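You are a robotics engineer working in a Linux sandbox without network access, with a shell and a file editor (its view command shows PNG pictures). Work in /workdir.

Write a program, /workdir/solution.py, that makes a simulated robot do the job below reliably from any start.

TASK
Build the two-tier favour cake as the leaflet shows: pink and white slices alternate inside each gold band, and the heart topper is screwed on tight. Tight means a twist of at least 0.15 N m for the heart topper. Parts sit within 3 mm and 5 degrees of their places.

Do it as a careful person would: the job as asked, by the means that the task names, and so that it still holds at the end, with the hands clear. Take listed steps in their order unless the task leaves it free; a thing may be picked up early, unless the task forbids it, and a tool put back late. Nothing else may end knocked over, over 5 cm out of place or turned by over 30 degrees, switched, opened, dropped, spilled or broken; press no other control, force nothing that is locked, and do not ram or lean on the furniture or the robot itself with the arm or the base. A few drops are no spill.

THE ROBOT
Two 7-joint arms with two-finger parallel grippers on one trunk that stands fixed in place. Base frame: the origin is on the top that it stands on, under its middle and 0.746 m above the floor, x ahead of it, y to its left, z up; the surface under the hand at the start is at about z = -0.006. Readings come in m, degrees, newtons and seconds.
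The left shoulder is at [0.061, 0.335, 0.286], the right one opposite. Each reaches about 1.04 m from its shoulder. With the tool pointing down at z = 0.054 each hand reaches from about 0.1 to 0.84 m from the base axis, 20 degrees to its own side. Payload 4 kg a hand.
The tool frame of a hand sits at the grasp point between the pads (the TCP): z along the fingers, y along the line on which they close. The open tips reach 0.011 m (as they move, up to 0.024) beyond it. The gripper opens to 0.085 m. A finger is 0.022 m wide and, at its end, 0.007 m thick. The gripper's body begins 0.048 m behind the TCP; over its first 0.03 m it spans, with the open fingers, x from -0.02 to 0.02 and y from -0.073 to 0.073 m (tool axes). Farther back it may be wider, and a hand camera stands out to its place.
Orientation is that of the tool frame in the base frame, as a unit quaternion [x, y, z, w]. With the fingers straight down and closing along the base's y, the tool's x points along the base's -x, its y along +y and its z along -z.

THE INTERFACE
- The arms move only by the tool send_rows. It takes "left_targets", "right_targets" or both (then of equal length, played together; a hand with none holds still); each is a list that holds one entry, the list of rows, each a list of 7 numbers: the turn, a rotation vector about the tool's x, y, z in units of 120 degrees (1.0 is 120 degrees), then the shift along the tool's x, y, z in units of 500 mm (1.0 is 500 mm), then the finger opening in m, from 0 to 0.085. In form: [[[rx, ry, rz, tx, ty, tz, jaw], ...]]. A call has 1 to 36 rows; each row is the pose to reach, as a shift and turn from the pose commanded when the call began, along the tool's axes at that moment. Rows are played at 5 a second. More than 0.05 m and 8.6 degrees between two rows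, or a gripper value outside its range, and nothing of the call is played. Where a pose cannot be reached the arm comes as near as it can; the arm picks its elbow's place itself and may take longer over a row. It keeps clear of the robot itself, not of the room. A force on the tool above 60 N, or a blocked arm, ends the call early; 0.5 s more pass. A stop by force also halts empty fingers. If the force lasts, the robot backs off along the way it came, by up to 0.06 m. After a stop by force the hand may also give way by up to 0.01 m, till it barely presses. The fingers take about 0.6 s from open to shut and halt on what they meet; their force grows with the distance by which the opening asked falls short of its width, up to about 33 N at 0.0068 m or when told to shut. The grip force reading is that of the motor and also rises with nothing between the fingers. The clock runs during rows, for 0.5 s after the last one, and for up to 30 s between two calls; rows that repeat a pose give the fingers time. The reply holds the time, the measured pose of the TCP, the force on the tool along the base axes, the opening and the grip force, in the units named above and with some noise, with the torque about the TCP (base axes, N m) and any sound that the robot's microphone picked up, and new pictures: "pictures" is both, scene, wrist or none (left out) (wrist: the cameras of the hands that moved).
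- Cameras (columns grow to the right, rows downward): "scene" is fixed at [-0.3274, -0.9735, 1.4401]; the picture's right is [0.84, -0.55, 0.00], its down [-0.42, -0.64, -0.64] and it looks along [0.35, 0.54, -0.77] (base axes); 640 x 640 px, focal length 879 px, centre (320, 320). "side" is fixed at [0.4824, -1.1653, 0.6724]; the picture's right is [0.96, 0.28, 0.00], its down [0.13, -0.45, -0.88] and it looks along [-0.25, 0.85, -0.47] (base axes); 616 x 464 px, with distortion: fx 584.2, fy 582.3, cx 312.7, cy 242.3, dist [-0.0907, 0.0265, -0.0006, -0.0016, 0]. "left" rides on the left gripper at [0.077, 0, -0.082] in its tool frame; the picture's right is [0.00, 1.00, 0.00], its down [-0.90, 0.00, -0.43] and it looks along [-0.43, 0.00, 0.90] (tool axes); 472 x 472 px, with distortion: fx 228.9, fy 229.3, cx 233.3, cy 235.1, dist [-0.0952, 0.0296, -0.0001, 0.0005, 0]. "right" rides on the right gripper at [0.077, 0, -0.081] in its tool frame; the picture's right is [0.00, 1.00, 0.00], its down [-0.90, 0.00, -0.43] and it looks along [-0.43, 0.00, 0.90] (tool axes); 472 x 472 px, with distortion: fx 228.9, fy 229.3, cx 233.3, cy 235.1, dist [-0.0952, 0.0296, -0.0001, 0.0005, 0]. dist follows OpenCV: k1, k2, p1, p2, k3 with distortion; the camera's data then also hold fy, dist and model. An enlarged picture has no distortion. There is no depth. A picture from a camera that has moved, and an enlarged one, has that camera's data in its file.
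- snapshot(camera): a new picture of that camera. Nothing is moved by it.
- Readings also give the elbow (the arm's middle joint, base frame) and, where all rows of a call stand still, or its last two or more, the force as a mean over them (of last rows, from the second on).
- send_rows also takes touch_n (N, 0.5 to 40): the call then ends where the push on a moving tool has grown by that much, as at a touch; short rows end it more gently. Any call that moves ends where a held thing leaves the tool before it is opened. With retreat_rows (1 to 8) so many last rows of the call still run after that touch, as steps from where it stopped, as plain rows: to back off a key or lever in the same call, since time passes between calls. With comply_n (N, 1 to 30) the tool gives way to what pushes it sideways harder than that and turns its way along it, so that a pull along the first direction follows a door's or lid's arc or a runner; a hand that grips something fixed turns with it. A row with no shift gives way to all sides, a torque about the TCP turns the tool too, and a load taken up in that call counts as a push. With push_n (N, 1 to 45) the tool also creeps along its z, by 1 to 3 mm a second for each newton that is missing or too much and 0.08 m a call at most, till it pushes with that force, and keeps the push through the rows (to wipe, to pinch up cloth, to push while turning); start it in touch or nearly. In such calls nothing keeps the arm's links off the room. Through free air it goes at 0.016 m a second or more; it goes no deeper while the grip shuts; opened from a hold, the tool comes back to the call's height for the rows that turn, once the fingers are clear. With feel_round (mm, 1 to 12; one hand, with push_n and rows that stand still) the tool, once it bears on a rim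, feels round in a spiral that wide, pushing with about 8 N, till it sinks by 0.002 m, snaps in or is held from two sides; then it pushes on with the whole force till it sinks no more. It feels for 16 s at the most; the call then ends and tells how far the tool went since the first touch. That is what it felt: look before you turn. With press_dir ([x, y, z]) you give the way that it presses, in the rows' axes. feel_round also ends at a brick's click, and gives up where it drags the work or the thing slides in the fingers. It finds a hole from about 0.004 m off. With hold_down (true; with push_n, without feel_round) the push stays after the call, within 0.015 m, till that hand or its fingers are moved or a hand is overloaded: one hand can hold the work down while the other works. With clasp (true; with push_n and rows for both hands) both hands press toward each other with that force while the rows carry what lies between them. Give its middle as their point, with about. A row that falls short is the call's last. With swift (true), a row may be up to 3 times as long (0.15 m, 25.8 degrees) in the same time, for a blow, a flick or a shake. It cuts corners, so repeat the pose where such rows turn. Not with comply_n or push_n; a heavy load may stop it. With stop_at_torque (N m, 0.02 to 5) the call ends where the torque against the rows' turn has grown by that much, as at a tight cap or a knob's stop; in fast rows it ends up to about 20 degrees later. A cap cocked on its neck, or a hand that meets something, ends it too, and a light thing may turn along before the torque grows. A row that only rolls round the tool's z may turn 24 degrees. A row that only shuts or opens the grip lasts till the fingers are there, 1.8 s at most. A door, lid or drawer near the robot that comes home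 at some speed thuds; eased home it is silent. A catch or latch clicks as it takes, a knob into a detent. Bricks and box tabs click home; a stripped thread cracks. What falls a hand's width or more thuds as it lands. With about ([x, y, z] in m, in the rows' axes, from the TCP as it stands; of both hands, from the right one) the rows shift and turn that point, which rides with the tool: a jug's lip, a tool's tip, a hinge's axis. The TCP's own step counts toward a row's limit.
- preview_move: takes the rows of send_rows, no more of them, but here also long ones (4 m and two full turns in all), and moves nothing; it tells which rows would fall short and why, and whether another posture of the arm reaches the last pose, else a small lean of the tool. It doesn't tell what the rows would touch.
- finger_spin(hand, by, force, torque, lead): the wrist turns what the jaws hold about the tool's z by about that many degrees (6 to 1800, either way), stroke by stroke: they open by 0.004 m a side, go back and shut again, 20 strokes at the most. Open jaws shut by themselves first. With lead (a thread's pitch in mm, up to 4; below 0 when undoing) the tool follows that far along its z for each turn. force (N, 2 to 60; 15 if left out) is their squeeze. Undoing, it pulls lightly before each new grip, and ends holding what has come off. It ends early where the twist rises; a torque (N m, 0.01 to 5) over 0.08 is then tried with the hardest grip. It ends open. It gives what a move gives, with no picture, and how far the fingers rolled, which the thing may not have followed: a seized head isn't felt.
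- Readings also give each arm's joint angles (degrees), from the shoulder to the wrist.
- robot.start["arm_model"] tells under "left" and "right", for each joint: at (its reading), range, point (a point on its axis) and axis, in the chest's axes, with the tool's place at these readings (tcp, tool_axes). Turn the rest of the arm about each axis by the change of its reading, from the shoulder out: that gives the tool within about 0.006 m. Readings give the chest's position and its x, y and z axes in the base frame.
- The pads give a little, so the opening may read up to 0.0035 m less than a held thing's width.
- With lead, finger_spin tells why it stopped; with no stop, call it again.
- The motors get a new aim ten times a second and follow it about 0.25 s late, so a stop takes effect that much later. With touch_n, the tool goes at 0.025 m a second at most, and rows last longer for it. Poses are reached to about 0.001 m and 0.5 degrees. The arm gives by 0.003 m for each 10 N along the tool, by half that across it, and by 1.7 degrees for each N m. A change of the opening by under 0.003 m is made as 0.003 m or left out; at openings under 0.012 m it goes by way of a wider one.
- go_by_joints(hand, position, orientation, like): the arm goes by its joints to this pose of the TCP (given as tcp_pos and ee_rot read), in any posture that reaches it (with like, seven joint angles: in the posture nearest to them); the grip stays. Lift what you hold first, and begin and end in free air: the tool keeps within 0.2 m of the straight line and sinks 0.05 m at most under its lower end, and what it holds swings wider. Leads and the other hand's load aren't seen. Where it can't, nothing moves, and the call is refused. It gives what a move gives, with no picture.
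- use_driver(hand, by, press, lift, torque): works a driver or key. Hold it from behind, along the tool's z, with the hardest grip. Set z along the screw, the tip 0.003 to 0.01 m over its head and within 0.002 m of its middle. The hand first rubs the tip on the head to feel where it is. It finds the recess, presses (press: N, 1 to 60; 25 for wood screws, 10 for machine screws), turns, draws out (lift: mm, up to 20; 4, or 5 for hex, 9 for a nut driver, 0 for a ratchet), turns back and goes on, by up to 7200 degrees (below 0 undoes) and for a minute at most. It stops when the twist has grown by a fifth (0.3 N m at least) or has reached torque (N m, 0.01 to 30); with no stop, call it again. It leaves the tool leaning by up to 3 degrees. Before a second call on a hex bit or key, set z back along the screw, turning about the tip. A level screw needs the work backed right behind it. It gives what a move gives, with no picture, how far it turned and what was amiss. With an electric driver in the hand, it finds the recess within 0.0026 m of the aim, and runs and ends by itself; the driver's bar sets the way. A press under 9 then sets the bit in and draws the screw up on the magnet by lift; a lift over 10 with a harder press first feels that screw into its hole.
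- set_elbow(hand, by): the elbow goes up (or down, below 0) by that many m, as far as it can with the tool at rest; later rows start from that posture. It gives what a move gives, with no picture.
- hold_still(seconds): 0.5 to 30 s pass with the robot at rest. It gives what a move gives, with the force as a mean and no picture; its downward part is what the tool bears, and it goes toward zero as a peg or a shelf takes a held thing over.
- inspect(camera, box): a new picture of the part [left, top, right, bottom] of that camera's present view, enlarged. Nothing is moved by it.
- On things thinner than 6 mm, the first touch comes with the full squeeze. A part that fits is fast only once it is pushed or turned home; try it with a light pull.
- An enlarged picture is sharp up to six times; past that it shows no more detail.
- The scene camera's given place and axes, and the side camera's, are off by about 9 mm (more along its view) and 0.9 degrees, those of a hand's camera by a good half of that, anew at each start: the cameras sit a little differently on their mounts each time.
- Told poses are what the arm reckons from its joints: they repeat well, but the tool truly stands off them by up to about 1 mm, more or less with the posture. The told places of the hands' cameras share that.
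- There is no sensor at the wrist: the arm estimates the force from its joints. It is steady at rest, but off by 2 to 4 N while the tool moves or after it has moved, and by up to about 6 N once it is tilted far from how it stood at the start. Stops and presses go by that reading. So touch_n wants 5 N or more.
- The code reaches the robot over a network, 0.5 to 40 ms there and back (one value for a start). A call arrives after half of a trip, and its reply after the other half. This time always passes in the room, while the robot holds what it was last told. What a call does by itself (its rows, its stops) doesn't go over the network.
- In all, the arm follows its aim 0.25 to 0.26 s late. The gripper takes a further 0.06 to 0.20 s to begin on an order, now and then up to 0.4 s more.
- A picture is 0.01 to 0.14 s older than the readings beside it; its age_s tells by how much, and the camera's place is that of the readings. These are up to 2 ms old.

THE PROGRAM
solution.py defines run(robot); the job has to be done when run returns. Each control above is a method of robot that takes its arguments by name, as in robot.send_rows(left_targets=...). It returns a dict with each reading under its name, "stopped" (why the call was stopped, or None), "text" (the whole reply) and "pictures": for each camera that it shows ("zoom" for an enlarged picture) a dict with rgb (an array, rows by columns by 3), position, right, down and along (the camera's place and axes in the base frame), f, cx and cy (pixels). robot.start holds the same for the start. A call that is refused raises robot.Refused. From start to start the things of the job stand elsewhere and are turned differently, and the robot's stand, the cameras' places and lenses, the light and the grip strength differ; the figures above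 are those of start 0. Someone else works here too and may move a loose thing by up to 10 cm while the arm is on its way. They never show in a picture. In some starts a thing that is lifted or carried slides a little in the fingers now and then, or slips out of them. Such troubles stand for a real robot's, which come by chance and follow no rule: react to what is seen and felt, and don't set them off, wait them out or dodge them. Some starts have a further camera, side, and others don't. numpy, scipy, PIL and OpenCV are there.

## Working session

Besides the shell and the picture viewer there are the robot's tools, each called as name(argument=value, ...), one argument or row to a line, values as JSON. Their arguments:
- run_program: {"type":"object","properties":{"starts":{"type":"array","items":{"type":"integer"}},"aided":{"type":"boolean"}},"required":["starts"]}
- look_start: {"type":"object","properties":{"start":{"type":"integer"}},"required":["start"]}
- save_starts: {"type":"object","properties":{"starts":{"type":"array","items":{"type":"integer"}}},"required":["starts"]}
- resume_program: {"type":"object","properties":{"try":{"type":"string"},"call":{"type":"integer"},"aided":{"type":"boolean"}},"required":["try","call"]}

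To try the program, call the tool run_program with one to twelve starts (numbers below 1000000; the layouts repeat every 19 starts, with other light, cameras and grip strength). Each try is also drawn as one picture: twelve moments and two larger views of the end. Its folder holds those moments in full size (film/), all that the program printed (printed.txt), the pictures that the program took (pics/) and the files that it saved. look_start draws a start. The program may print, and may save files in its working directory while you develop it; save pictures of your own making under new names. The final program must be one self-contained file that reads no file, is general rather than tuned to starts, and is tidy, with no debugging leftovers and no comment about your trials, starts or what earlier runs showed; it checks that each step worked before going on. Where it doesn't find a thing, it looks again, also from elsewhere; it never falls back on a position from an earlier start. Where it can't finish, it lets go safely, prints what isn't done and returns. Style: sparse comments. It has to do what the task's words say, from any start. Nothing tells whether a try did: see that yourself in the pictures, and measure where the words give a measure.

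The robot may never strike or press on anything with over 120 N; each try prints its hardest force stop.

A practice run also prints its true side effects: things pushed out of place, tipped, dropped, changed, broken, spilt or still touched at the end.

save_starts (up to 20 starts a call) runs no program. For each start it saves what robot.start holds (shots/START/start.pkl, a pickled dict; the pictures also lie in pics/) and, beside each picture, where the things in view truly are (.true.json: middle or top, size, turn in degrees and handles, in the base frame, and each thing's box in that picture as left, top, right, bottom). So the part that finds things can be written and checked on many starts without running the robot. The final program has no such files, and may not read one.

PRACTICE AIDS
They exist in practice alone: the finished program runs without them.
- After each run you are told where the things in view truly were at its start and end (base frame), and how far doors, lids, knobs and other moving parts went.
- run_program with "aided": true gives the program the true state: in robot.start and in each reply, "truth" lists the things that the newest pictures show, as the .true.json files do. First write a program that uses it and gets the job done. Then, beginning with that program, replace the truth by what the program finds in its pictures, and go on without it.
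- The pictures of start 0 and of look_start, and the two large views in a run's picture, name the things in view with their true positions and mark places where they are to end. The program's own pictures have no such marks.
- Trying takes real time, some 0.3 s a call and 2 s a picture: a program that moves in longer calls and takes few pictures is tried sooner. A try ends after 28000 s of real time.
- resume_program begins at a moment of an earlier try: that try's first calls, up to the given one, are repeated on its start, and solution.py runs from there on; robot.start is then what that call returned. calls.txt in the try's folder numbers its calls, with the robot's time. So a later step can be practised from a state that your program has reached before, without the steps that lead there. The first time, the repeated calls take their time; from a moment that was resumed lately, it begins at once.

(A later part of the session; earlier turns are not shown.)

```bash
cd /workdir/dev; cat src/c_arm.py; cat lg.sh; cat hook.py; cat x.py; cat rp.py
```

```text
# ---------------------------------------------------------------- arms

OPEN = 85 * MM
WRIST = (0, 0, -0.31)
UPPER_ARM = 0.421
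REST_JOINTS = [-55, 12, -10, 95, 0, 73, 45]
TIGHTEST_FOLD = 0.26  # from the wrist to the shoulder
NO_FLIP = 0.35  # from the wrist to an elbow straight over the shoulder, where the arm may flip round


class Trouble(Exception):
    """A step that did not work."""


def tool_pose(point, facing, tilt=0.0):
    """Fingers down and the camera side toward facing; a tilt leans the wrist away from that side."""
    return shift(*point) @ spin(facing - np.pi) @ pose(rot=(0, np.pi + tilt, 0))


def from_above(tool):
    return tool[2, 2] < -0.52 and abs(tool[2, 1]) < 0.3


def raised(T, by):
    return shift(z=by) @ T


def between(A, B, step, turn=8 * DEG):
    """Poses on the straight way from A to B, without A."""
    D = inv(A) @ B
    count = int(max(np.linalg.norm(D[:3, 3]) / step, np.linalg.norm(rotvec(D)) / turn)) + 1
    return [A @ pose(D[:3, 3] * k / count, rotvec(D) * k / count) for k in range(1, count + 1)]


class Arm:
    def __init__(self, robot, name):
        self.robot, self.name, self.side = robot, name, 1 if name == "left" else -1
        start, model = robot.start, robot.start["arm_model"][name]
        self.shoulder = np.add(model["point"][1], start["chest position"])
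        self.note(start)
        self.aim = self.T
        self.lens = start["pictures"][name]
        tool = pose(self.T[:3, 3], Rotation.from_matrix(np.transpose(model["tool_axes"])).as_rotvec())
        self.mount = inv(tool) @ camera_pose(self.lens)
        self.eye, self.table, self.opening = np.eye(4), -6 * MM, OPEN
        self.rest = tool_pose((0.33, 0.6 * self.side, 0.3), 0)

    def note(self, reply):
        self.reply = reply
        self.T = pose(self.reading("tcp_pos"), Rotation.from_quat(self.reading("ee_rot")).as_rotvec())
        self.width = float(self.reading("grip_width"))

    def reading(self, name):
        return np.array(self.reply[f"{self.name}_{name}"])

    def polar(self, T):
        """Distance and bearing of a tool pose from the shoulder, and the wrist's twist there."""
        x, y = T[:2, 3] - self.shoulder[:2]
        bearing = np.arctan2(y, x)
        near = -self.side * self.reading("joint angles")[6] * DEG if T is self.aim else 0.0
        return np.array([np.hypot(x, y), bearing, near + wrap(heading(T) - bearing - near)])

    def route(self, A, B, height):
        """Up from A, round the shoulder at that height without winding the wrist past its end, and down to B."""
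        a, b = self.polar(A), self.polar(B)
        upright = [shift(z=-T[2, 3]) @ spin(-heading(T)) @ shift(*-T[:2, 3]) @ T for T in (A, B)]
        tilt = rotvec(inv(upright[0]) @ upright[1])
        z0, z1 = max(A[2, 3], height), max(B[2, 3], height)
        count = 2 + int(np.abs(b - a) @ (12, 6, 1.6))
        path = []
        for k in np.linspace(0, 1, count):
            radius, bearing, twist = a + k * (b - a)
            x, y = self.shoulder[:2] + radius * np.array([np.cos(bearing), np.sin(bearing)])
            T = shift(x, y, z0 + k * (z1 - z0)) @ spin(bearing + twist) @ upright[0] @ pose(rot=k * tilt)
            out, across, z = apply(spin(-bearing), apply(T, WRIST) - self.shoulder)
            cramped = max(TIGHTEST_FOLD ** 2 - z ** 2, NO_FLIP ** 2 - (UPPER_ARM - z) ** 2) - across ** 2
            wider = max(np.sqrt(cramped) - out, 0) if cramped > 0 and 0 < k < 1 else 0
            path.append(shift(wider * np.cos(bearing), wider * np.sin(bearing)) @ T)
        return path + [B]

    def rows(self, start, path):
        rows, last = [], np.zeros(3)
        for D in (inv(start) @ T for T in path):
            turn = rotvec(D)
            last = min(turn, turn - 2 * np.pi * unit(turn + 1e-12), key=lambda t: np.linalg.norm(t - last))
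            rows.append([float(v) for v in (*last / (120 * DEG), *D[:3, 3] / 0.5, self.opening)])
        return {f"{self.name}_targets": [rows]}

    def reaches(self, path):
        return "fall short" not in self.robot.preview_move(**self.rows(self.aim, path))["text"]

    def strain(self, T):
        """How awkward a tool pose is for this arm; 10 or more if it is out of the question."""
        wrist = apply(T, WRIST) - self.shoulder
        x, y, z = apply(T, ((0.097, 0, -0.082), (-0.055, 0, -0.082), (0, 0.076, -0.05), (0, -0.076, -0.05))).T
        excess = [(abs(self.polar(T)[2]) / DEG - 120) / 17,
                  (TIGHTEST_FOLD + 0.01 - np.linalg.norm(wrist)) / 0.008,
                  (np.linalg.norm(wrist) - 0.6) / 0.035,
                  (NO_FLIP + 0.03 - np.linalg.norm(wrist - UPPER_ARM * UP)) / 0.03,
                  (-self.side * T[1, 3] - 0.02) / 0.12,
                  ((x - 0.35 * z - np.maximum(abs(y) - 0.3, 0)).max() - 0.46) / 0.035,  # the leaflet stands ahead
                  (0.095 - np.hypot(x - self.shoulder[0], abs(y) - abs(self.shoulder[1])).min()) / 0.005,
                  (0.12 - T[0, 3]) / 0.05]
        return (np.maximum(excess, 0) ** 2).sum()

    def flipped(self):
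        return abs(self.reading("joint angles")[0] + self.side * self.polar(self.T)[1] / DEG) > 100

    def lift_elbow(self):
        """Brings the elbow back toward the upright plane through shoulder and wrist."""
        across = unit(np.cross(UP, apply(self.T, WRIST) - self.shoulder))
        if abs((self.reading("elbow") - self.shoulder) @ across) > 0.07:
            with suppress(self.robot.Refused):
                self.note(self.robot.set_elbow(hand=self.name, by=0.3))
                self.aim = self.T

    def unwind(self):
        """Goes to rest, and there into the plain posture."""
        self.play(self.route(self.aim, self.rest, self.rest[2, 3]), step=0.03)
        with suppress(self.robot.Refused):
            self.note(self.robot.go_by_joints(hand=self.name, position=self.rest[:3, 3].tolist(), like=REST_JOINTS,
                                              orientation=Rotation.from_matrix(self.rest[:3, :3]).as_quat().tolist()))
            self.aim = self.T

    def play(self, path, step=0.04, turn=8 * DEG, rest=1, **options):
        """Follows the path; returns why it was stopped on the way, if it was."""
        poses = [T for A, B in zip([self.aim] + path, path) for T in between(A, B, step, turn)] + path[-1:] * rest
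        while poses:
            far = [i for i, T in enumerate(poses) if np.linalg.norm(rotvec(inv(self.aim) @ T)) > 160 * DEG]
            count = min([36, len(poses)] + far * ("push_n" not in options))
            self.note(self.robot.send_rows(**self.rows(self.aim, poses[:count]), **options))
            if self.reply["stopped"]:
                self.aim = self.T
                return self.reply["stopped"]
            self.aim, poses = poses[count - 1], poses[count:]
        # The joints stick a little, so one reading is only partly trusted to show a lasting offset.
        error = inv(self.aim) @ self.T
        trust = 0.4 if np.linalg.norm(error[:3, 3]) < 2.5 * MM else 0.9
        self.aim = self.aim @ pose(trust * error[:3, 3], 0.4 * rotvec(error))
        return None

    def expect(self, goal, stop):
        if stop or np.linalg.norm(self.T[:3, 3] - goal[:3, 3]) > 6 * MM:
            self.aim = self.T
            raise Trouble(f"the {self.name} hand did not get there ({stop or 'out of reach'})")

    def move(self, *path, **options):
        self.expect(path[-1], self.play(list(path), **options))

    def ease(self, goal, step, force):
        """Goes there gently, and on after a touch as long as that gains way; tells how much is left."""
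        left = np.inf
        for _ in range(5):
            if not self.play([goal], step=step, touch_n=force):
                return 0.0
            left, before = np.linalg.norm(self.T[:3, 3] - goal[:3, 3]), left
            if left < 2 * MM or left > before - 1 * MM:
                break
        return left

    def set_jaws(self, opening):
        self.opening = float(np.clip(opening, 0, OPEN))
        self.note(self.robot.send_rows(**self.rows(self.aim, [self.aim] * 2)))

    def view(self):
        return View(self.robot.snapshot(camera=self.name)["pictures"][self.name], self.mount, self.eye, self.width)

    def zoom(self, *parts, margin=8 * MM):
        """An enlarged view that holds these parts."""
        wide = View(self.lens, self.mount, self.eye, self.width)
        wide.tool = self.T
        wide.aim(self.mount @ self.eye)
        points = np.vstack([apply(p.T, p.kind.shape.cloud) for p in parts])
        uv = np.clip(wide.project(points), 0, wide.size)
        half = min(max(np.ptp(uv, axis=0).max() / 2 + margin * wide.scale(points.mean(0)), 40), wide.size.min() / 2)
        middle = np.clip((uv.min(0) + uv.max(0)) / 2, half, wide.size - half)
        reply = self.robot.inspect(camera=self.name, box=[int(v) for v in (*middle - half, *middle + half)])
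        return View(reply["pictures"]["zoom"], self.mount, self.eye, self.width)
#!/bin/bash
# lg.sh run [from to]: digest, or the log between two calls
if [ -n "$2" ]; then awk -F'[][]' -v a=$2 -v b=$3 '$2>=a&&$2<=b' /workdir/runs/$1/log.txt | grep -v STOP | sed 's/  */ /g; s/-0\. /0 /g; s/\. / /g' | cut -c1-${W:-130}; exit; fi
for d in /workdir/runs/$1*; do echo "== $(basename $d) $(grep STATE $d/log.txt | tail -1) $(tail -1 $d/log.txt)"; grep -E "TROUBLE|SLIDE|NO PLAN|TEXT|CRASH|lacking \[\(|CHECK|OVER" $d/log.txt | grep -v -E "can: row 1$|SLIDE|NO PLAN red" | sed 's/  */ /g; s/the force on the tool changed.*/touch/; s/; the commanded.*//' | cut -c1-170 | head -${H:-12}; done
_fit=fit; _REC=open('fits.pkl','wb'); _LAST={}
def _ser(ps): return [(p.kind.name,p.T,p.colour,p.match) for p in ps]
def fit(views,parts,others,spread,reaches,frame=None,*more):
    import sys; who=sys._getframe(1).f_code.co_name
    T0=parts[0].T; v=views[0]
    if who not in('detect','refresh','detect_lying','detect_leaning') and _LAST.get('v') is not v:
        _pk.dump(dict(n=_N[0],who=who.replace('fit_held','measure_held'),view={k:x for k,x in vars(v).items() if k not in('image','gripper')},width=_LAST['w'],parts=_ser(parts),others=_ser(others)),_REC); _REC.flush()
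    out=_fit(views,parts,others,spread,reaches,frame,*more)
    if who not in('detect','refresh','detect_lying','detect_leaning'): _LAST['v']=v
    if who not in('detect','refresh','detect_lying','detect_leaning','fit_held','look_over') and not (who=='measure' and _LAST.get('v2') is v):
        D=inv(frame)@parts[0].T@inv(T0)@frame if frame is not None else shift(*-T0[:3,3])@parts[0].T@inv(T0)@shift(*T0[:3,3])
        say(' ',who,parts[0],'at',parts[0].T[:3,3]*1e3,'d',pp(D),'m %.2f s %.2f'%out[:2]); (out[0]<0.65 or parts[0].leans()) and show(views[0],parts,f'{who} {out[0]:.2f}',others)
    _LAST['v2']=v
    return out
_vi=View.__init__
def _vinit(s,picture,mount,eye,opening): _LAST['w']=opening; _vi(s,picture,mount,eye,opening)
View.__init__=_vinit
_mh=Job.measure_held
def _mh2(s):
    H=s.H; _LAST['v']=None
    try: return _mh(s)
    finally:
        v=_LAST['v']
        if v:
            D=s.H@inv(H); p=replace(s.held,T=v.tool@s.H); m=_fit([v],[replace(p)],s.cake if p.kind in BANDS else [],(0,)*6,(1,)); big=np.linalg.norm(D[:3,3])>1.8*MM or np.linalg.norm(rotvec(D))>1.8*DEG
            say('  held',p,'d',pp(D),'m %.2f s %.2f'%m,'SLIDE'*bool(big))
            if big or m[0]<0.75: show(v,[p],f'held {m[0]:.2f}',s.cake)
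Job.measure_held=_mh2
def _ti(s,msg): Exception.__init__(s,msg); say('TROUBLE',msg)
Trouble.__init__=_ti
def _wrap(cls,name,after):
    f=getattr(cls,name)
    def g(self,*a,**k):
        r=f(self,*a,**k); after(self,r,*a,**k); return r
    setattr(cls,name,g)
def _pl(self,p,*a,**k):
    if p: say('PLAN',p.part,p.arm.name,'from',p.start[:2,3]*1e3,'to',p.goal[:3,3]*1e3,round(heading(p.goal)/DEG),'facing',round(heading(p.grip.G)/DEG),'tilt',round(p.grip.tilt/DEG),'cost %.1f'%p.cost)
    else: say('NO PLAN',a[0],a[0].T[:2,3]*1e3)
_wrap(Job,'plan',_pl)
_wrap(Arm,'set_jaws',lambda s,r,w:say('  jaws',round(w*1e3,1),round(s.width*1e3,1),s.reading('gripper_force'),s.reading('wrist_force')))
def _py(s,r,path,**k):
    if k.get('touch_n') or r: say('  guarded',bool(r),'err',(s.T[:3,3]-path[-1][:3,3])*1e3,s.reading('wrist_force'))
_wrap(Arm,'play',_py)
_wrap(Arm,'unwind',lambda s,r:say('  UNWIND',s.reading('joint angles'),s.T[:3,3]*1e3))
_le=Arm.lift_elbow
def _le2(s):
    j,T=s.reading('joint angles'),s.T; n=_N[0]; _le(s); n!=_N[0] and say('  elbow',j.round(),s.reading('joint angles').round())
Arm.lift_elbow=_le2
_wrap(Job,'twist',lambda s,r,a,*x,**k:say('  twist',round(a/DEG),bool(r),'tw %.1f'%(s.arm.polar(s.arm.T)[2]/DEG),'M %.2f'%s.arm.reading('ft_torque')[2],'F',s.arm.reading('wrist_force'),'w %.1f'%(s.arm.width*1e3)))
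_wrap(Job,'tighten',lambda s,r:say('CHECK tight'))
_acc=Job.accept
def _acc2(s,p):
    D=inv(s.nearest_seat(p))@p.T; r=_acc(s,p); say('CHECK'*(not r),'seated',p,pp(D)); return r
Job.accept=_acc2
def _st(s,r,view,*a):
    for p in r: say('CHECK stray',p,pp(p.T),'%.2f'%p.match)
_wrap(Job,'strays',_st)
_fl=Job.feel_level
def _fl2(s): t=s.arm.table; _fl(s); say('level',s.arm.name,'%.1f %.1f'%(t*1e3,s.arm.table*1e3))
Job.feel_level=_fl2
def _lo(s,r,plate,parts):
    o=[]
    for p in (plate,*parts): D=inv(s.nearest_seat(p))@p.T; o.append('%.1f/%.1f/%.1f m%.2f'%(np.hypot(*D[:2,3])*1e3,D[2,3]*1e3,(heading(D) if p.kind.period else lean(D))/DEG,p.match))
    say('OVER',' | '.join(o))
_wrap(Job,'look_over',_lo)
_wrap(Job,'nudge',lambda s,r,p:say('CHECK nudged'))
_wrap(Job,'reseat',lambda s,r,p:say('CHECK reseated',p))
def save_state(job):
    _pk.dump(dict(n=_N[0],arm=job.arm.name,arms=[{k:v for k,v in vars(a).items() if k not in('robot',)} for a in job.arms],
      rest={k:v for k,v in vars(job).items() if k not in('robot','arms','arm','loose','cake') and (k=='area' or isinstance(v,(int,float,bool,str)))},
      loose=[(p.kind.name,p.T,p.colour,p.match) for p in job.loose],cake=[(p.kind.name,p.T,p.colour,p.match) for p in job.cake]),open(f'state{_N[0]}.pkl','wb')); say('STATE',_N[0],len(job.loose),len(job.cake))
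def load_state(robot,f):
    d=_pk.load(open(f,'rb')); job=Job.__new__(Job); job.robot=robot; job.held=None; job.tried=Counter(); job.came_from=[]; job.cake_lost=job.tight=False; job.tries=0; job.flaws=[]; job.held_width=0; job.H=np.eye(4); _N[0]=d['n']; job.arms=[]; vars(job).update(d['rest'])
    for v in d['arms']:
        a=Arm.__new__(Arm); vars(a).update(v); a.robot=robot; job.arms.append(a)
    job.arm=[a for a in job.arms if a.name==d['arm']][0]; K={k.name:k for k in KINDS}
    job.loose=[Part(K[n],*r) for n,*r in d['loose']]; job.cake=[Part(K[n],*r) for n,*r in d['cake']]
    return job
_wrap(Job,'add',lambda s,r,*a,**k:save_state(s))
def _sv(s,r):
    for a in s.arms: say(a.name,a.eye[:3,3]*1e3,rotvec(a.eye)*1e3,round(a.table*1e3,1))
    say('lacking',[(k.name,c) for k,c in STOCK if s.lacking(k,c)]); save_state(s)
_wrap(Job,'survey',_sv)
_run=run
def run(robot):
    try: _run(Spy(robot))
    except Trouble as e: print(e)
    except _Limit: print('LIMIT')
    except Exception as e:
        import traceback; say('CRASH',traceback.format_exc()[-900:]); print('CRASH',repr(e)[:100])
    say('END'); say('real',round(_os.stat('log.txt').st_mtime-_T0),'cpu',round(_tm.process_time()))
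def _run(robot):
    job=load_state(robot,'/workdir/runs/027_start35/state520.pkl'); job.tight=True
    for a in job.arms: a.note(robot.start); a.aim=a.T
    job.built(TOPPER)[0].T[:3,:3]=(job.arm.T@inv(grips(TOPPER)[0].G))[:3,:3]
    job.let_go(); job.true_up()
    t=[x for x in robot.r.snapshot(camera=job.arm.name)['truth'] if 'name' in x]; c=[x['centre'] for x in t if 'board' in x['name']][0]
    for x in t:
        d=(np.array(x['centre'])-c)*1e3
        if 'small' in x['name']: say('TRUTH',x['name'][6:11],'r %.1f a %.0f'%(np.hypot(*d[:2]),np.arctan2(d[1],d[0])/DEG),'z',round(d[2]),x['yaw'],x['tilt'])
"""replay: recs(run) -> logged fits with their views"""
import glob,json,pickle,sys,os
exec(''.join(open(f).read() for f in sorted(glob.glob('/workdir/dev/src/*.py'))))
_d=open('/workdir/dev/dbg.py').read(); exec(_d[_d.index('def pp'):_d.index('def show')]); np.set_printoptions(precision=1,suppress=True,linewidth=200)
K={k.name:k for k in KINDS}
def parts_of(L): return [Part(K[n],*r) for n,*r in L]
def recs(run,upto=2000):
    run='/workdir/runs/'+run; J=[(f,json.load(open(f))) for f in sorted(glob.glob(run+'/pics/*_zoom.json'),key=lambda f:int(os.path.basename(f).split('_')[0]))[:700]]
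    f=open(run+'/fits.pkl','rb'); k=0
    while True:
        try: r=pickle.load(f)
        except Exception: return
        if r['n']>upto: return
        for i in range(k,len(J)):
            j=J[i][1]
            if abs(j['f']-r['view']['focal'][0])<0.06 and abs(j['cx']-.5-r['view']['centre'][0])<0.06 and abs(j['cy']-.5-r['view']['centre'][1])<0.06: break
        else: continue
        k=i+1; r['file']=J[i][0][:-4]+'png'; r['parts']=parts_of(r['parts']); r['others']=parts_of(r['others']); r['part']=r['parts'][0]; yield r
def view_of(r):
    v=View.__new__(View); vars(v).update(r['view']); rgb=cv2.imread(r['file'])[...,::-1]
    v.image=cv2.GaussianBlur(rgb.astype(np.float32),(0,0),0.8)+12; v.gripper=(hand_shape(round(r['width'],3),1.3*MM,wrist=False),v.tool); return v
def sheet(ims,cols=3,size=520,out='/tmp/m.png'):
    L=[]
    for im,tag in ims:
        im=cv2.resize(im,(size,size),interpolation=cv2.INTER_AREA); cv2.putText(im,str(tag),(5,18),0,.55,(0,255,255),2); L.append(im)
    L+=[np.zeros_like(L[0])]*(-len(L)%cols); cv2.imwrite(out,np.vstack([np.hstack(L[i:i+cols]) for i in range(0,len(L),cols)]))
def state(run,n):
    d=pickle.load(open(f'/workdir/runs/{run}/state{n}.pkl','rb')); job=Job.__new__(Job); job.held=None; job.tried=Counter(); job.H=np.eye(4); job.arms=[]; vars(job).update(d['rest'])
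    for v in d['arms']:
        a=Arm.__new__(Arm); vars(a).update(v); job.arms.append(a)
    job.arm=[a for a in job.arms if a.name==d['arm']][0]; job.loose=parts_of(d['loose']); job.cake=parts_of(d['cake']); job.area=d['rest'].get('area',cv2.convexHull(cloud_of(job.others())[:, :2].astype(np.float32))); return job
def wide(run,n,arm,opening=0.085):
    f=f'/workdir/runs/{run}/pics/{n:03d}_{arm.name}'; j=json.load(open(f+'.json')); j['rgb']=cv2.imread(f+'.png')[...,::-1]
    return View(j,arm.mount,arm.eye,opening)
```

```bash
cd /workdir/dev; grep -n "twist" ../runs/041_start48/log.txt | sed 's/  */ /g' | tail -22; echo; grep -E "twist" ../runs/041_start46/log.txt | sed 's/  */ /g' | tail -12; W=150 ./lg.sh 041_start46 440 500 | head -80
```

```text
352:[481] twist 100 False tw -60.0 M 0.15 F [-1.5 -1.3 13.2] w 6.1
359:[491] twist 180 False tw -60.1 M 0.16 F [ 1. -3.4 12.9] w 6.1
363:[498] twist 180 False tw -59.9 M 0.18 F [ 4.1 -4.3 12.4] w 6.1
367:[505] twist 180 False tw -59.7 M 0.03 F [ 1.6 -2.9 11.5] w 6.1
371:[512] twist 180 False tw -59.6 M 0.19 F [ 0.5 -3.1 12.5] w 6.1
375:[519] twist 180 False tw -59.7 M 0.06 F [ 2. -5.3 14. ] w 6.1
381:[526] twist 240 True tw -74.3 M 0.07 F [ 1.1 -1.3 0.3] w 6.5
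382:[527] twist 1 False tw -75.3 M 0.45 F [-0.6 -4. 12. ] w 6.1
383:[528] twist 1 False tw -76.5 M 0.46 F [-0.6 -4.9 14.2] w 6.1
384:[529] twist 1 False tw -77.7 M 0.40 F [ 0. -4.3 14. ] w 6.1
385:[530] twist 1 False tw -78.7 M 0.46 F [-0.4 -3.3 11.6] w 6.5
388:[531] twist 41 True tw -98.9 M 0.31 F [-0.2 -2.2 -0.3] w 6.1
389:[532] twist 1 False tw -100.1 M 0.43 F [-2.4 -4.6 13.2] w 6.5
390:[533] twist 1 False tw -101.5 M 0.60 F [-2.1 -3.7 13.5] w 6.8
391:[534] twist 1 False tw -102.7 M 0.68 F [-2. -3.9 12.9] w 7.2
392:[535] twist 1 False tw -104.0 M 0.54 F [-2. -4.3 13.1] w 7.6

[565] twist 180 False tw -59.8 M -0.17 F [ 0. -2.7 14.2] w 5.9
[572] twist 180 False tw -59.6 M -0.08 F [-0.8 -3.5 13. ] w 5.9
[579] twist 240 True tw -65.7 M -0.39 F [-0.4 -1.6 0.5] w 5.9
[580] twist 1 False tw -66.3 M -0.07 F [-2.7 -3.8 12.9] w 5.9
[581] twist 1 False tw -67.4 M 0.12 F [-2.6 -4.2 13.1] w 5.9
[582] twist 1 False tw -68.8 M 0.12 F [-2.6 -3.2 11.2] w 5.9
[583] twist 1 False tw -69.8 M 0.15 F [-2.7 -1.6 12.1] w 6.2
[584] twist 50 True tw -75.3 M -0.24 F [-0.5 -0.7 0.3] w 5.9
[585] twist 1 False tw -75.7 M 0.07 F [-1.6 -3. 12.6] w 5.9
[586] twist 1 False tw -76.5 M 0.38 F [-1.8 -3.2 12.5] w 6.2
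[587] twist 1 False tw -77.8 M 0.42 F [-2. -2.5 13.4] w 6.2
[588] twist 1 False tw -78.9 M 0.42 F [-1.8 -2.9 13.3] w 6.2
[440] place_cake white cake board at [273.3 -71.3 -2 ] d [ 0.3 0.1 0 ] [0 0 0.] m 0.88 s 0.21
[440] measure_cake white tier plate at [273.7 -71.5 80.2] d [ 0 -0.1 0 ] [ 0 0 0.] m 0.75 s 0.20
[440] measure_cake gold small band at [274.8 -71.2 85 ] d [-0.1 0.1 0 ] [0 0 0.] m 0.93 s 0.45
[442] guarded False err [-0.1 0.3 0.2] [-0.4 -0.8 2.2]
[443] guarded False err [-0.2 -0.9 0.1] [-0.6 1.5 2 ]
[444] jaws 21.0 20.3 0.1 [-0.7 1.4 2 ]
[447] measure pink small slice at [310.5 -72 88 ] d [ 1 -0.7 0 ] [ 0 0 0.3] m 0.96 s 0.94
[447] seated pink small slice [ 1 -0.7 0 ] [ 0 0 0.3]
[447] STATE 447 1 20
[447] NO PLAN red heart topper [ 141.8 -344 ]
[448] PLAN red heart topper right from [ 141.8 -344 ] to [ 360 -280 -2.] 30 facing 0 tilt -36 cost 2.2
[451] measure red heart topper at [ 142.3 -343.9 -1.7] d [0.5 0.1 0.2] [0 0 0.7] m 0.57 s 0.96
[453] measure red heart topper at [ 142.3 -344 -1.6] d [0 -0.1 0.2] [ 0 0 -1.1] m 0.57 s 0.98
[454] guarded True err [ 0.2 0.3 21.3] [ 0 -0.1 3.2]
[454] TROUBLE the right hand did not get there (stopped in row 5 (right hand): the force on the tool changed by as much as was asked; the commanded po
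[455] jaws 21.4 21.5 0.0 [ 0.3 -0.3 1.4]
[456] NO PLAN red heart topper [ 142.3 -344 ]
[457] PLAN red heart topper right from [ 142.3 -344 ] to [ 360 -280 -2.] 30 facing 0 tilt -36 cost 2.5
[460] measure red heart topper at [ 141.6 -344 -1.8] d [-0.7 0 -0.2] [0 0 0.7] m 0.53 s 0.96
[462] measure red heart topper at [ 141.6 -343.9 -1.8] d [-0.1 0.1 -0.1] [ 0 0 -1.6] m 0.53 s 0.96
[463] guarded True err [-0.3 0 21.9] [ 0.1 -0.1 3.5]
[463] TROUBLE the right hand did not get there (stopped in row 3 (right hand): the force on the tool changed by as much as was asked; the commanded po
[464] jaws 21.8 21.5 0.0 [-0.3 -0.1 2.7]
[465] NO PLAN red heart topper [ 141.6 -343.9]
[466] PLAN red heart topper right from [ 141.6 -343.9] to [ 360 -280 -2.] 30 facing 0 tilt -36 cost 3.0
[469] measure red heart topper at [ 141.6 -344 -1.9] d [ 0 -0.1 0 ] [0 0 1.4] m 0.56 s 0.96
[471] measure red heart topper at [ 141.5 -343.9 -1.6] d [0 0.1 0.3] [ 0 0 -0.1] m 0.56 s 0.98
[472] guarded True err [-0.3 -0.2 21.3] [0.7 0.2 3.5]
[472] TROUBLE the right hand did not get there (stopped in row 4 (right hand): the force on the tool changed by as much as was asked; the commanded po
[473] jaws 21.8 21.5 0.2 [ 0.2 -0.1 2 ]
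[474] NO PLAN red heart topper [ 141.5 -343.9]
[475] PLAN red heart topper right from [ 141.5 -343.9] to [ 360 -280 -2.] 60 facing 0 tilt -45 cost 3.2
[478] measure red heart topper at [ 141.3 -344 -2 ] d [-0.3 -0.1 -0.4] [0 0 -0.9] m 0.55 s 0.98
[480] measure red heart topper at [ 141.3 -343.9 -2 ] d [0 0.1 0 ] [ 0 0 -0.2] m 0.57 s 0.98
[481] guarded True err [0 0.2 20.3] [1 0.3 3.4]
[481] TROUBLE the right hand did not get there (stopped in row 5 (right hand): the force on the tool changed by as much as was asked; the commanded po
[482] jaws 21.8 21.5 0.0 [0.8 0.2 2.8]
[483] NO PLAN red heart topper [ 141.3 -343.9]
[484] PLAN red heart topper right from [ 141.3 -343.9] to [ 360 -280 -2.] 30 facing 0 tilt -36 cost 3.5
[487] measure red heart topper at [ 140.6 -344.1 -1.7] d [-0.7 -0.2 0.2] [ 0 0 -0.2] m 0.58 s 0.97
[489] measure red heart topper at [ 140.5 -344.3 -1.6] d [-0.1 -0.2 0.1] [0 0 1.9] m 0.57 s 0.96
[490] guarded True err [ 0.4 -0.5 21.5] [ 0.8 -0.3 2.5]
[490] TROUBLE the right hand did not get there (stopped in row 3 (right hand): the force on the tool changed by as much as was asked; the commanded po
[491] jaws 21.8 21.5 0.1 [ 0.3 -0.3 1.4]
[492] NO PLAN red heart topper [ 140.5 -344.3]
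[493] PLAN red heart topper right from [ 140.5 -344.3] to [ 360 -280 -2.] 60 facing 0 tilt -45 cost 3.6
[495] TROUBLE the red heart topper has been moved
[496] jaws 21.8 21.5 0.1 [-0.7 -0.6 1.5]
[497] NO PLAN red heart topper [ 139.6 -344.4]
[498] PLAN red heart topper right from [ 139.6 -344.4] to [ 360 -280 -2.] 0 facing -90 tilt -36 cost 3.8
```

```bash
cd /workdir/dev; cat src/d_plan.py; ls ../runs/041_start48; cat ../runs/041_start48/printed.txt | tail -5
```

```text
# ---------------------------------------------------------------- grips

@dataclass
class Handle:
    """Where a kind of part is taken: its width there, how low the pads may go, and how far aside."""
    width: float
    floor: float
    tilts: tuple
    facings: tuple = (0,)
    aside: float = 0.0
    cost: float = 0.0


TILTS = (0, -10, 10, -18, 18, -27, 27, -36, 36, -45, 45, -54, 54, -72, 72, -90, 90)
ROSE_FACINGS = tuple(np.arange(16) * 22.5)
HANDLES = {
    LARGE_SLICE: [Handle(18.6 * MM, 45 * MM, TILTS, ROSE_FACINGS)],
    SMALL_SLICE: [Handle(16 * MM, 35 * MM, TILTS, ROSE_FACINGS)],
    LONG_PILLAR: [Handle(23 * MM, 45 * MM, TILTS)],
    SHORT_PILLAR: [Handle(23 * MM, 15 * MM, TILTS)],
    PLATE: [Handle(23 * MM, 10.5 * MM, TILTS[:7])],
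    LARGE_BAND: [Handle(2 * MM, 7.5 * MM, TILTS[:5], (0, 180), LARGE_BAND.radius)],
    SMALL_BAND: [Handle(2 * MM, 5 * MM, TILTS[:11], (0, 180), SMALL_BAND.radius)],
    TOPPER: [Handle(6 * MM, 26 * MM, TILTS, (0, 180)), Handle(34 * MM, 28 * MM, TILTS[1:], (90, 270), cost=1),
             Handle(26 * MM, 2.5 * MM, TILTS[11:], (45, 67, 90, 112, 135, 225, 247, 270, 292, 315))],
}
ROOM_TO_LEAVE = 5 * MM


@dataclass(eq=False)
class Grip:
    G: np.ndarray  # the tool in the part's frame
    width: float
    tilt: float
    cost: float


@cache
def grips(kind):
    """The hand tilts about the pad's lowest corner, which moves in under the handle as it does."""
    found = []
    for handle in HANDLES[kind]:
        for facing, tilt in product(np.radians(handle.facings), np.radians(handle.tilts)):
            corner, inward = np.sign(tilt) * 11 * MM, 11.5 * MM * abs(tilt)
            if kind not in SLICES and 40 * DEG < abs(tilt):  # so that the tips clear the table when the part lies
                inward = min(inward, (20 - 22 * np.cos(tilt)) * MM)
            G = (tool_pose((0, handle.aside, handle.floor), facing) @ shift(x=np.sign(tilt) * inward - corner)
                 @ pose(rot=(0, tilt, 0)) @ shift(corner, 0, -tip_reach(handle.width)))
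            cost = handle.cost + min((tilt / (25 * DEG)) ** 2, 4)
            if kind in SLICES:
                G = shift(x=3 * MM * np.cos(facing) ** 2 * max(1 - abs(tilt) / (30 * DEG), 0)) @ G
                cost += 2.5 * np.sin(facing) ** 2 + 0.5 * (np.cos(facing) < 0)
            found.append(Grip(G, handle.width, tilt, cost))
    return found


def cloud_of(parts):
    return np.vstack([np.zeros((0, 3))] + [apply(p.T, p.kind.shape.cloud) for p in parts])


def clearance(solids, T, cloud):
    """The gap between solids, held at pose T, and a cloud of points."""
    near = cloud[np.linalg.norm(cloud[:, :2] - T[:2, 3], axis=1) < 0.2]
    return solids.distance(apply(inv(T), near)).min() if len(near) else 1.0


@cache
def hand_solids(opening):
    return Solids([(hand_shape(opening), np.eye(4))])


def alike_poses(part):
    """The poses that put a part in the very same space."""
    poses = [part.T]
    if part.kind in PILLARS and part.lies():
        poses.append(part.T @ pose((0, 0, part.kind.height), (np.pi, 0, 0)))
    return poses if part.kind.period else [T @ spin(a) for T in poses for a in np.arange(24) * 15 * DEG]


@dataclass
class Plan:
    cost: float
    arm: Arm
    grip: Grip
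    part: Part
    start: np.ndarray
    goal: np.ndarray
calls.txt
dbg
film
film.png
fits.pkl
joints.txt
log.txt
pics
printed.txt
solution.py
state101.pkl
state123.pkl
state145.pkl
state165.pkl
state186.pkl
state207.pkl
state228.pkl
state249.pkl
state274.pkl
state298.pkl
state319.pkl
state339.pkl
state35.pkl
state360.pkl
state381.pkl
state401.pkl
state421.pkl
state441.pkl
state460.pkl
state485.pkl
state60.pkl
state81.pkl
Not right: the pink small slice is off its place.
```

```bash
cd /workdir/dev; ls ../runs/041_start46/dbg | tr '\n' ' '; W=150 ./lg.sh 041_start46 498 530 | head -20; cat src/b_vision.py | sed -n 1,260p
```

```text
001_308.jpg 002_377.jpg 003_451.jpg 004_453.jpg 005_460.jpg 006_462.jpg 007_469.jpg 008_471.jpg 009_478.jpg 010_480.jpg 011_487.jpg 012_489.jpg [498] PLAN red heart topper right from [ 139.6 -344.4] to [ 360 -280 -2.] 0 facing -90 tilt -36 cost 3.8
[501] measure red heart topper at [ 140.2 -344.5 -1.7] d [ 0.6 0 0.7] [0 0 0.3] m 1.00 s 0.90
[503] measure red heart topper at [ 140.2 -344.6 -1.7] d [-0.1 -0.2 0 ] [0 0 0.] m 1.00 s 0.94
[504] guarded False err [-0.2 0.2 -0.4] [1.2 1.3 2.3]
[505] jaws 0.0 35.1 36.9 [1.1 1.4 2.6]
[507] held red heart topper d [-0.1 -0.2 0.5] [ 0 0 0.] m 0.99 s 0.88 
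[510] held red heart topper d [0 0 0.] [0 0 0.1] m 0.99 s 0.88 
[511] guarded False err [-0.5 0.6 -0.2] [ 0.8 -1.1 -0.2]
[512] guarded False err [0 0.4 1.3] [ 1.9 -1.9 3.9]
[513] jaws 40.1 40.6 0.0 [ 1.8 -1.6 1 ]
[515] STATE 515 1 20
[516] PLAN red heart topper right from [ 360 -280.] to [273.3 -71.3 140 ] 0 facing 0 tilt 0 cost 1.1
[519] measure red heart topper at [ 360.4 -279.4 -1.2] d [0.4 0.6 0.7] [0 0 0.1] m 0.99 s 0.97
[521] measure red heart topper at [ 360.5 -279.2 -1.2] d [0.1 0.2 0 ] [0 0 -0.] m 0.97 s 0.97
[522] guarded False err [-0.3 0 -0.7] [ 0.1 -0.3 1.8]
[523] jaws 0.0 5.9 35.1 [ 0.1 -0.2 1.8]
[525] held red heart topper d [ 0 -0.1 0.1] [ 0 -0.1 0.1] m 0.97 s 0.54 
[527] held red heart topper d [ 0 0 -0.] [ 0 0 0.2] m 1.00 s 0.54 
[528] place_cake white cake board at [273 -71 -2.] d [-0.3 0.3 0 ] [0 0 -0.] m 0.81 s 0.28
[528] measure_cake white cake board at [273.1 -71.5 -2 ] d [ 0.1 -0.5 0 ] [0 0 0.] m 0.94 s 0.17


# ---------------------------------------------------------------- seeing

class View:
    """A picture of a hand camera, aimed by that hand's calibration."""

    def __init__(self, picture, mount, eye, opening):
        self.image = cv2.GaussianBlur(picture["rgb"].astype(np.float32), (0, 0), 0.8) + 12
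        self.size = np.array(self.image.shape[1::-1])
        self.focal = np.array([picture["f"], picture.get("fy", picture["f"])])
        self.centre = np.array([picture["cx"], picture["cy"]]) - 0.5
        self.dist = picture.get("dist", np.zeros(5))
        self.tool = camera_pose(picture) @ inv(mount)
        self.gripper = (hand_shape(round(opening, 3), 1.3 * MM, wrist=False), self.tool)
        self.aim(mount @ eye)

    def aim(self, mount):
        self.T = self.tool @ mount
        self.eye = self.T[:3, 3]

    def project(self, points):
        q = (points - self.eye) @ self.T[:3, :3]
        x, y = q[:, :2].T / np.maximum(q[:, 2], 1e-3)
        k1, k2, p1, p2, k3 = self.dist
        r = x * x + y * y
        gain = 1 + r * (k1 + r * (k2 + r * k3))
        bent = [x * gain + 2 * p1 * x * y + p2 * (r + 2 * x * x), y * gain + p1 * (r + 2 * y * y) + 2 * p2 * x * y]
        return np.stack(bent, 1) * self.focal + self.centre

    def within(self, uv, margin=4):
        return ((uv > margin) & (uv < self.size - 1 - margin)).all(-1)

    def sample(self, uv):
        uv = np.clip(uv, -10, 5000).astype(np.float32)
        return cv2.remap(self.image, uv[..., 0], uv[..., 1], cv2.INTER_LINEAR, borderMode=cv2.BORDER_REPLICATE)

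    def solids(self, parts):
        return Solids([self.gripper] + [(p.kind.shape, p.T) for p in parts])

    def sees(self, points, solids):
        return self.within(self.project(points)) & ~solids.hide(points, self.eye)

    def colours(self, points):
        return np.log(self.sample(self.project(points)[None])[0])

    def colour(self, points):
        return np.median(self.colours(points), axis=0)

    def scale(self, point):
        return self.focal[0] / max((point - self.eye) @ self.T[:3, 2], 0.03)

    def nearest_edges(self, uv, normal, reach, falling):
        """Offset and strength of the likeliest edge along each normal; falling marks the colours that should drop."""
        steps = np.arange(-reach - 1.5, reach + 1.6, 0.5)
        line = uv[:, None] + normal[:, None] * steps[:, None]
        across = normal[:, None, ::-1] * (-1, 1)
        profile = np.mean([self.sample(line + k * across) for k in (-1.5, 0, 1.5)], axis=0)
        change = profile[:, 2:] - profile[:, :-2]
        slope, steps = np.linalg.norm(change, axis=2), steps[1:-1]
        peak = (slope[:, 1:-1] >= slope[:, :-2]) & (slope[:, 1:-1] > slope[:, 2:])
        wrong_way = (change * falling[:, None]).sum(2) > 0.25 * slope
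        strength = slope / profile[:, 1:-1].mean(2)
        merit = (np.minimum(strength, 0.12) * np.where(wrong_way, 0.3, 1) * np.exp(-(steps / reach) ** 2))[:, 1:-1] * peak
        best, row = merit.argmax(1) + 1, np.arange(len(uv))
        a, b, c = slope[row, best - 1], slope[row, best], slope[row, best + 1]
        offset = steps[best] + np.clip(0.25 * (a - c) / np.minimum(a - 2 * b + c, -1e-9), -0.3, 0.3)
        return offset, strength[row, best] * (merit.max(1) > 0) * np.where(wrong_way[row, best], 0.6, 1)


def camera_pose(picture):
    axes = np.array([picture["right"], picture["down"], picture["along"]]).T
    return pose(picture["position"], Rotation.from_matrix(axes).as_rotvec())


class Edges:
    """Where a view shows the edges of a part, searched within reach of where they should be."""

    def __init__(self, view, part, solids, reach):
        self.view, self.part = view, part
        local, tangents, sort = part.kind.shape.outline(apply(inv(part.T), view.eye))
        points = apply(part.T, local)
        seen = view.sees(points, solids)
        self.shown = seen[sort != FOOT].mean() if (sort != FOOT).any() else 0.0
        self.local, points, self.sort = local[seen], points[seen], sort[seen]
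        self.target, self.normal = np.zeros((2, 0, 2))
        self.weight, self.hit, self.merit = np.zeros((3, 0))
        if not seen.any():
            return
        uv = view.project(points)
        along = view.project(points + 1e-4 * tangents[seen] @ part.T[:3, :3].T) - uv
        self.normal = unit(along[:, ::-1] * (-1, 1) + 1e-12)
        scale = view.scale(points.mean(0))
        pixels = np.clip(reach * scale, 1.5, 40)
        lit = np.linalg.norm(apply(part.T, part.kind.height * UP) - view.tool[:3, 3]) > 50 * MM
        falling = np.c_[lit * (self.sort == TOP), {"white": 1, "pink": -1}.get(part.colour, 0) * (self.sort == STRIPE),
                        np.zeros(len(uv))]
        offset, strength = view.nearest_edges(uv, self.normal, pixels, falling)
        self.target = uv + offset[:, None] * self.normal
        noise = 0.4 + 0.1 * MM * scale
        self.weight = (np.clip(strength / 0.06, 0, 1) ** 2 / (1 + (3 * offset / pixels) ** 2) ** 2
                       * np.where(self.sort == FOOT, 1 if part.in_hand else 0.3, 1) / noise ** 2)
        self.merit = np.clip(strength / 0.05, 0, 1) / (1 + (offset / (0.7 + 0.15 * MM * scale)) ** 2)
        self.hit = (abs(offset) < 0.6 + 0.25 * MM * scale) & (strength > 0.025)

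    def equations(self, T):
        """World points, how each edge's pixel moves with its point, and the pixel errors."""
        points = apply(T, self.local)
        uv = self.view.project(points)
        rate = [((self.view.project(points + 1e-5 * axis) - uv) * self.normal).sum(1) / 1e-5 for axis in np.eye(3)]
        return points, np.stack(rate, 1), ((self.target - uv) * self.normal).sum(1)


def motion_rows(points, rate, frame):
    """How the pixel errors change with a small shift and turn in that frame."""
    return np.c_[rate @ frame[:3, :3], np.cross(points - frame[:3, 3], rate) @ frame[:3, :3]]


def fit(views, parts, others, spread, reaches, frame=None, anchor=None):
    """Moves the parts together onto their edges; returns the share of edges met and the share in view.

    spread is how far they may shift (mm) and turn (degrees) along the axes of frame."""
    frame = shift(*parts[0].T[:3, 3]) if frame is None else frame
    spread = np.maximum(np.array(spread) * np.repeat([MM, DEG], 3), 1e-7)
    before = [p.T for p in parts] if anchor is None else [anchor]
    away = inv(frame) @ parts[0].T @ inv(before[0]) @ frame
    x = np.r_[away[:3, 3], rotvec(away)]
    for reach in reaches:
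        found = []
        for view in views:
            solids = view.solids(others + parts)
            found += [Edges(view, p, solids, reach * MM) for p in parts]
        H, g = np.diag(spread ** -2.0), -x / spread ** 2
        for edges in found:
            points, rate, error = edges.equations(edges.part.T)
            J = motion_rows(points, rate, frame @ shift(*x[:3]))
            H += J.T @ (J * edges.weight[:, None])
            g += J.T @ (edges.weight * error)
        x += np.linalg.solve(H, g)
        for p, T in zip(parts, before):
            p.T = frame @ pose(x[:3], x[3:]) @ inv(frame) @ T
    hits = np.concatenate([e.hit[e.sort != FOOT] for e in found])
    return hits.sum() / max(len(hits), 15), np.mean([e.shown for e in found])


def freedom(part, shift_mm, rise_mm, turn=6):
    """How a fit may move a part that rests on something level."""
    if part.leans():
        return shift_mm, shift_mm, 1.5, 6, 6, turn
    return shift_mm, shift_mm, rise_mm, 0, 0, turn if part.kind.period else 0


def table_colour(view, table):
    x, y = np.meshgrid(np.arange(0.08, 0.5, 0.012), np.arange(-0.5, 0.5, 0.012))
    points = at_height(np.c_[x.ravel(), y.ravel()], table)
    points = points[view.sees(points, view.solids([]))]
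    colours = view.colours(points)
    tint = colours - colours.mean(1, keepdims=True)
    grey = colours[np.linalg.norm(tint - np.median(tint, axis=0), axis=1) < 0.06]
    return np.percentile(grey, 35, axis=0) if len(grey) else np.median(colours, axis=0)


def colour_name(c):
    """Names a colour given in log units against the table's."""
    red, blue = c[0] - c[1], c[2] - c[1]
    if red > 0.55 and blue < 0.35 * red:
        return "red"
    if blue < -0.15 and red > 0.05 and red - blue > 0.27:
        return "gold"
    if red > 0.28 and blue > 0.1 * red:
        return "pink"
    return "white" if c.mean() > 0.04 else "grey"


def colour_of(view, part, table_shade):
    """The part's colour if it is one that its kind comes in, else None."""
    kind = part.kind

    def name(points):
        points = apply(part.T, points)
        points = points[view.sees(points, view.solids([]))]
        return colour_name(view.colour(points) - table_shade) if len(points) else None

    if kind in SLICES:
        top = kind.shape.edges[kind.shape.edges[:, 12] == TOP]
        face = view.colour(apply(part.T, top[:, :3] - 2.5 * MM * top[:, 9:12])) - table_shade
        rose = view.colour(apply(part.T, at_height(circle(4 * MM, 8), kind.height + 12 * MM))) - table_shade
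        if (face - rose).mean() < 0.2 or face[0] < 0:
            return None
        return "white" if rose[0] - rose[1] > face[0] - face[1] + 0.1 else "pink"
    if kind in PILLARS:
        wanted = "white" if kind is LONG_PILLAR else "pink"
        return wanted if name(at_height(circle(8.5 * MM, 16), kind.height)) == wanted else None
    if kind in BANDS:
        return "gold" if name(at_height(circle(kind.radius, 40), kind.height)) == "gold" else None
    if kind is TOPPER:
        return "red" if name(np.array([(x, 0, 42 * MM) for x in (-9 * MM, -5 * MM, 5 * MM, 9 * MM)])) == "red" else None
    return "white" if name(at_height(circle(0.7 * kind.radius, 24), kind.height)) == "white" else None


CELL = 1.5 * MM


def guesses(view, kind, table, table_shade):
    """Poses at which the view suggests an upright part of that kind."""
    ahead = view.eye[:2] + 0.25 * view.eye[2] * unit(view.T[:2, 2] + 1e-9)
    span, pad = int(min(1.15 * view.eye[2], 0.42) / CELL), 70
    grid = np.stack(np.mgrid[-span:span, -span:span], -1) * CELL + ahead

    def level(height):
        """The view laid flat at that height, as red, green and blue against the table's, and where it holds."""
        uv = view.project(at_height(grid.reshape(-1, 2), table + height)).reshape(grid.shape)
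        flat = cv2.GaussianBlur(np.log(view.sample(uv)), (0, 0), 0.6) - table_shade.astype(np.float32)
        return *flat.transpose(2, 0, 1), view.within(uv).astype(np.float32)

    def gold(height):
        red, green, blue, valid = level(height)
        return np.pad(np.clip((green - blue) / 0.4, 0, 1) * np.clip(red / 0.3 + 1, 0, 1) * valid, pad)

    def correlate(image, offsets, weights=1.0):
        total = np.zeros(grid.shape[:2], np.float32)
        for (i, j), w in zip(np.round(offsets / CELL).astype(int) + pad, np.broadcast_to(weights, len(offsets))):
            total += np.float32(w) * image[i:i + 2 * span, j:j + 2 * span]
        return total / len(offsets)

    angles = np.arange(0, kind.period, 7.5 * DEG) if kind in SLICES else np.zeros(1)
    if kind in BANDS:
        rim = gold(kind.height)
        scores = [correlate(rim, circle(kind.radius, 60)) - 0.5 * correlate(rim, circle(kind.radius - 15 * MM, 30))]
    elif kind is TOPPER:
        red, green, blue, valid = level(39 * MM)
        heart = np.pad(np.clip((red - np.maximum(green, blue) - 0.3) / 0.5, 0, 1) * (red > -0.8) * valid, pad)
        scores = [0.6 * correlate(heart, circle(2 * MM, 6)) + 0.6 * correlate(gold(14 * MM), circle(9 * MM, 12)) - 0.1]
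    else:
        red, _, _, valid = level(kind.height)
        gradient = np.stack(np.gradient(red))
        gradient *= valid / np.maximum(np.hypot(*gradient), 0.04)
        gx, gy = np.pad(gradient[0], pad), np.pad(gradient[1], pad)
        e = kind.shape.edges
        e = e[(e[:, 12] == TOP) & (abs(e[:, 2] - kind.height) < 5 * MM)]
        e = e[::max(1, len(e) // 30)]
        scores = [correlate(gx, e[:, :2] @ turn, -(e[:, 9:11] @ turn)[:, 0])
                  + correlate(gy, e[:, :2] @ turn, -(e[:, 9:11] @ turn)[:, 1])
                  for turn in (spin(a)[:2, :2].T for a in angles)]
    scores = np.array(scores)
    best = scores.max(0) * (grid[..., 0] > -0.02) * (grid[..., 0] < 0.66)
    peaks = np.argwhere((best == ndimage.maximum_filter(best, 15)) & (best > (0.3 if kind.radius > 0.05 else 0.55)))
    peaks = sorted(peaks, key=lambda ij: -best[tuple(ij)])[:16 if kind in SLICES + PILLARS else 3]
    return [shift(*grid[i, j], table) @ spin(angles[scores[:, i, j].argmax()] + extra)
            for i, j in peaks for extra in np.arange(8 if kind is TOPPER else 1) * np.pi / 8]


def overlap(a, b):
    """Whether two parts would fill the same space."""
    lower, upper = sorted((a, b), key=lambda p: p.T[2, 3])
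    small, large = sorted((a, b), key=lambda p: p.kind.radius)
    if a.leans() or b.leans():
        return Solids([(large.kind.shape, large.T)]).distance(apply(small.T, small.kind.shape.cloud)).min() < -5 * MM
    if upper.T[2, 3] - lower.T[2, 3] > max(lower.kind.height - 5 * MM, 10 * MM):
        return False
```

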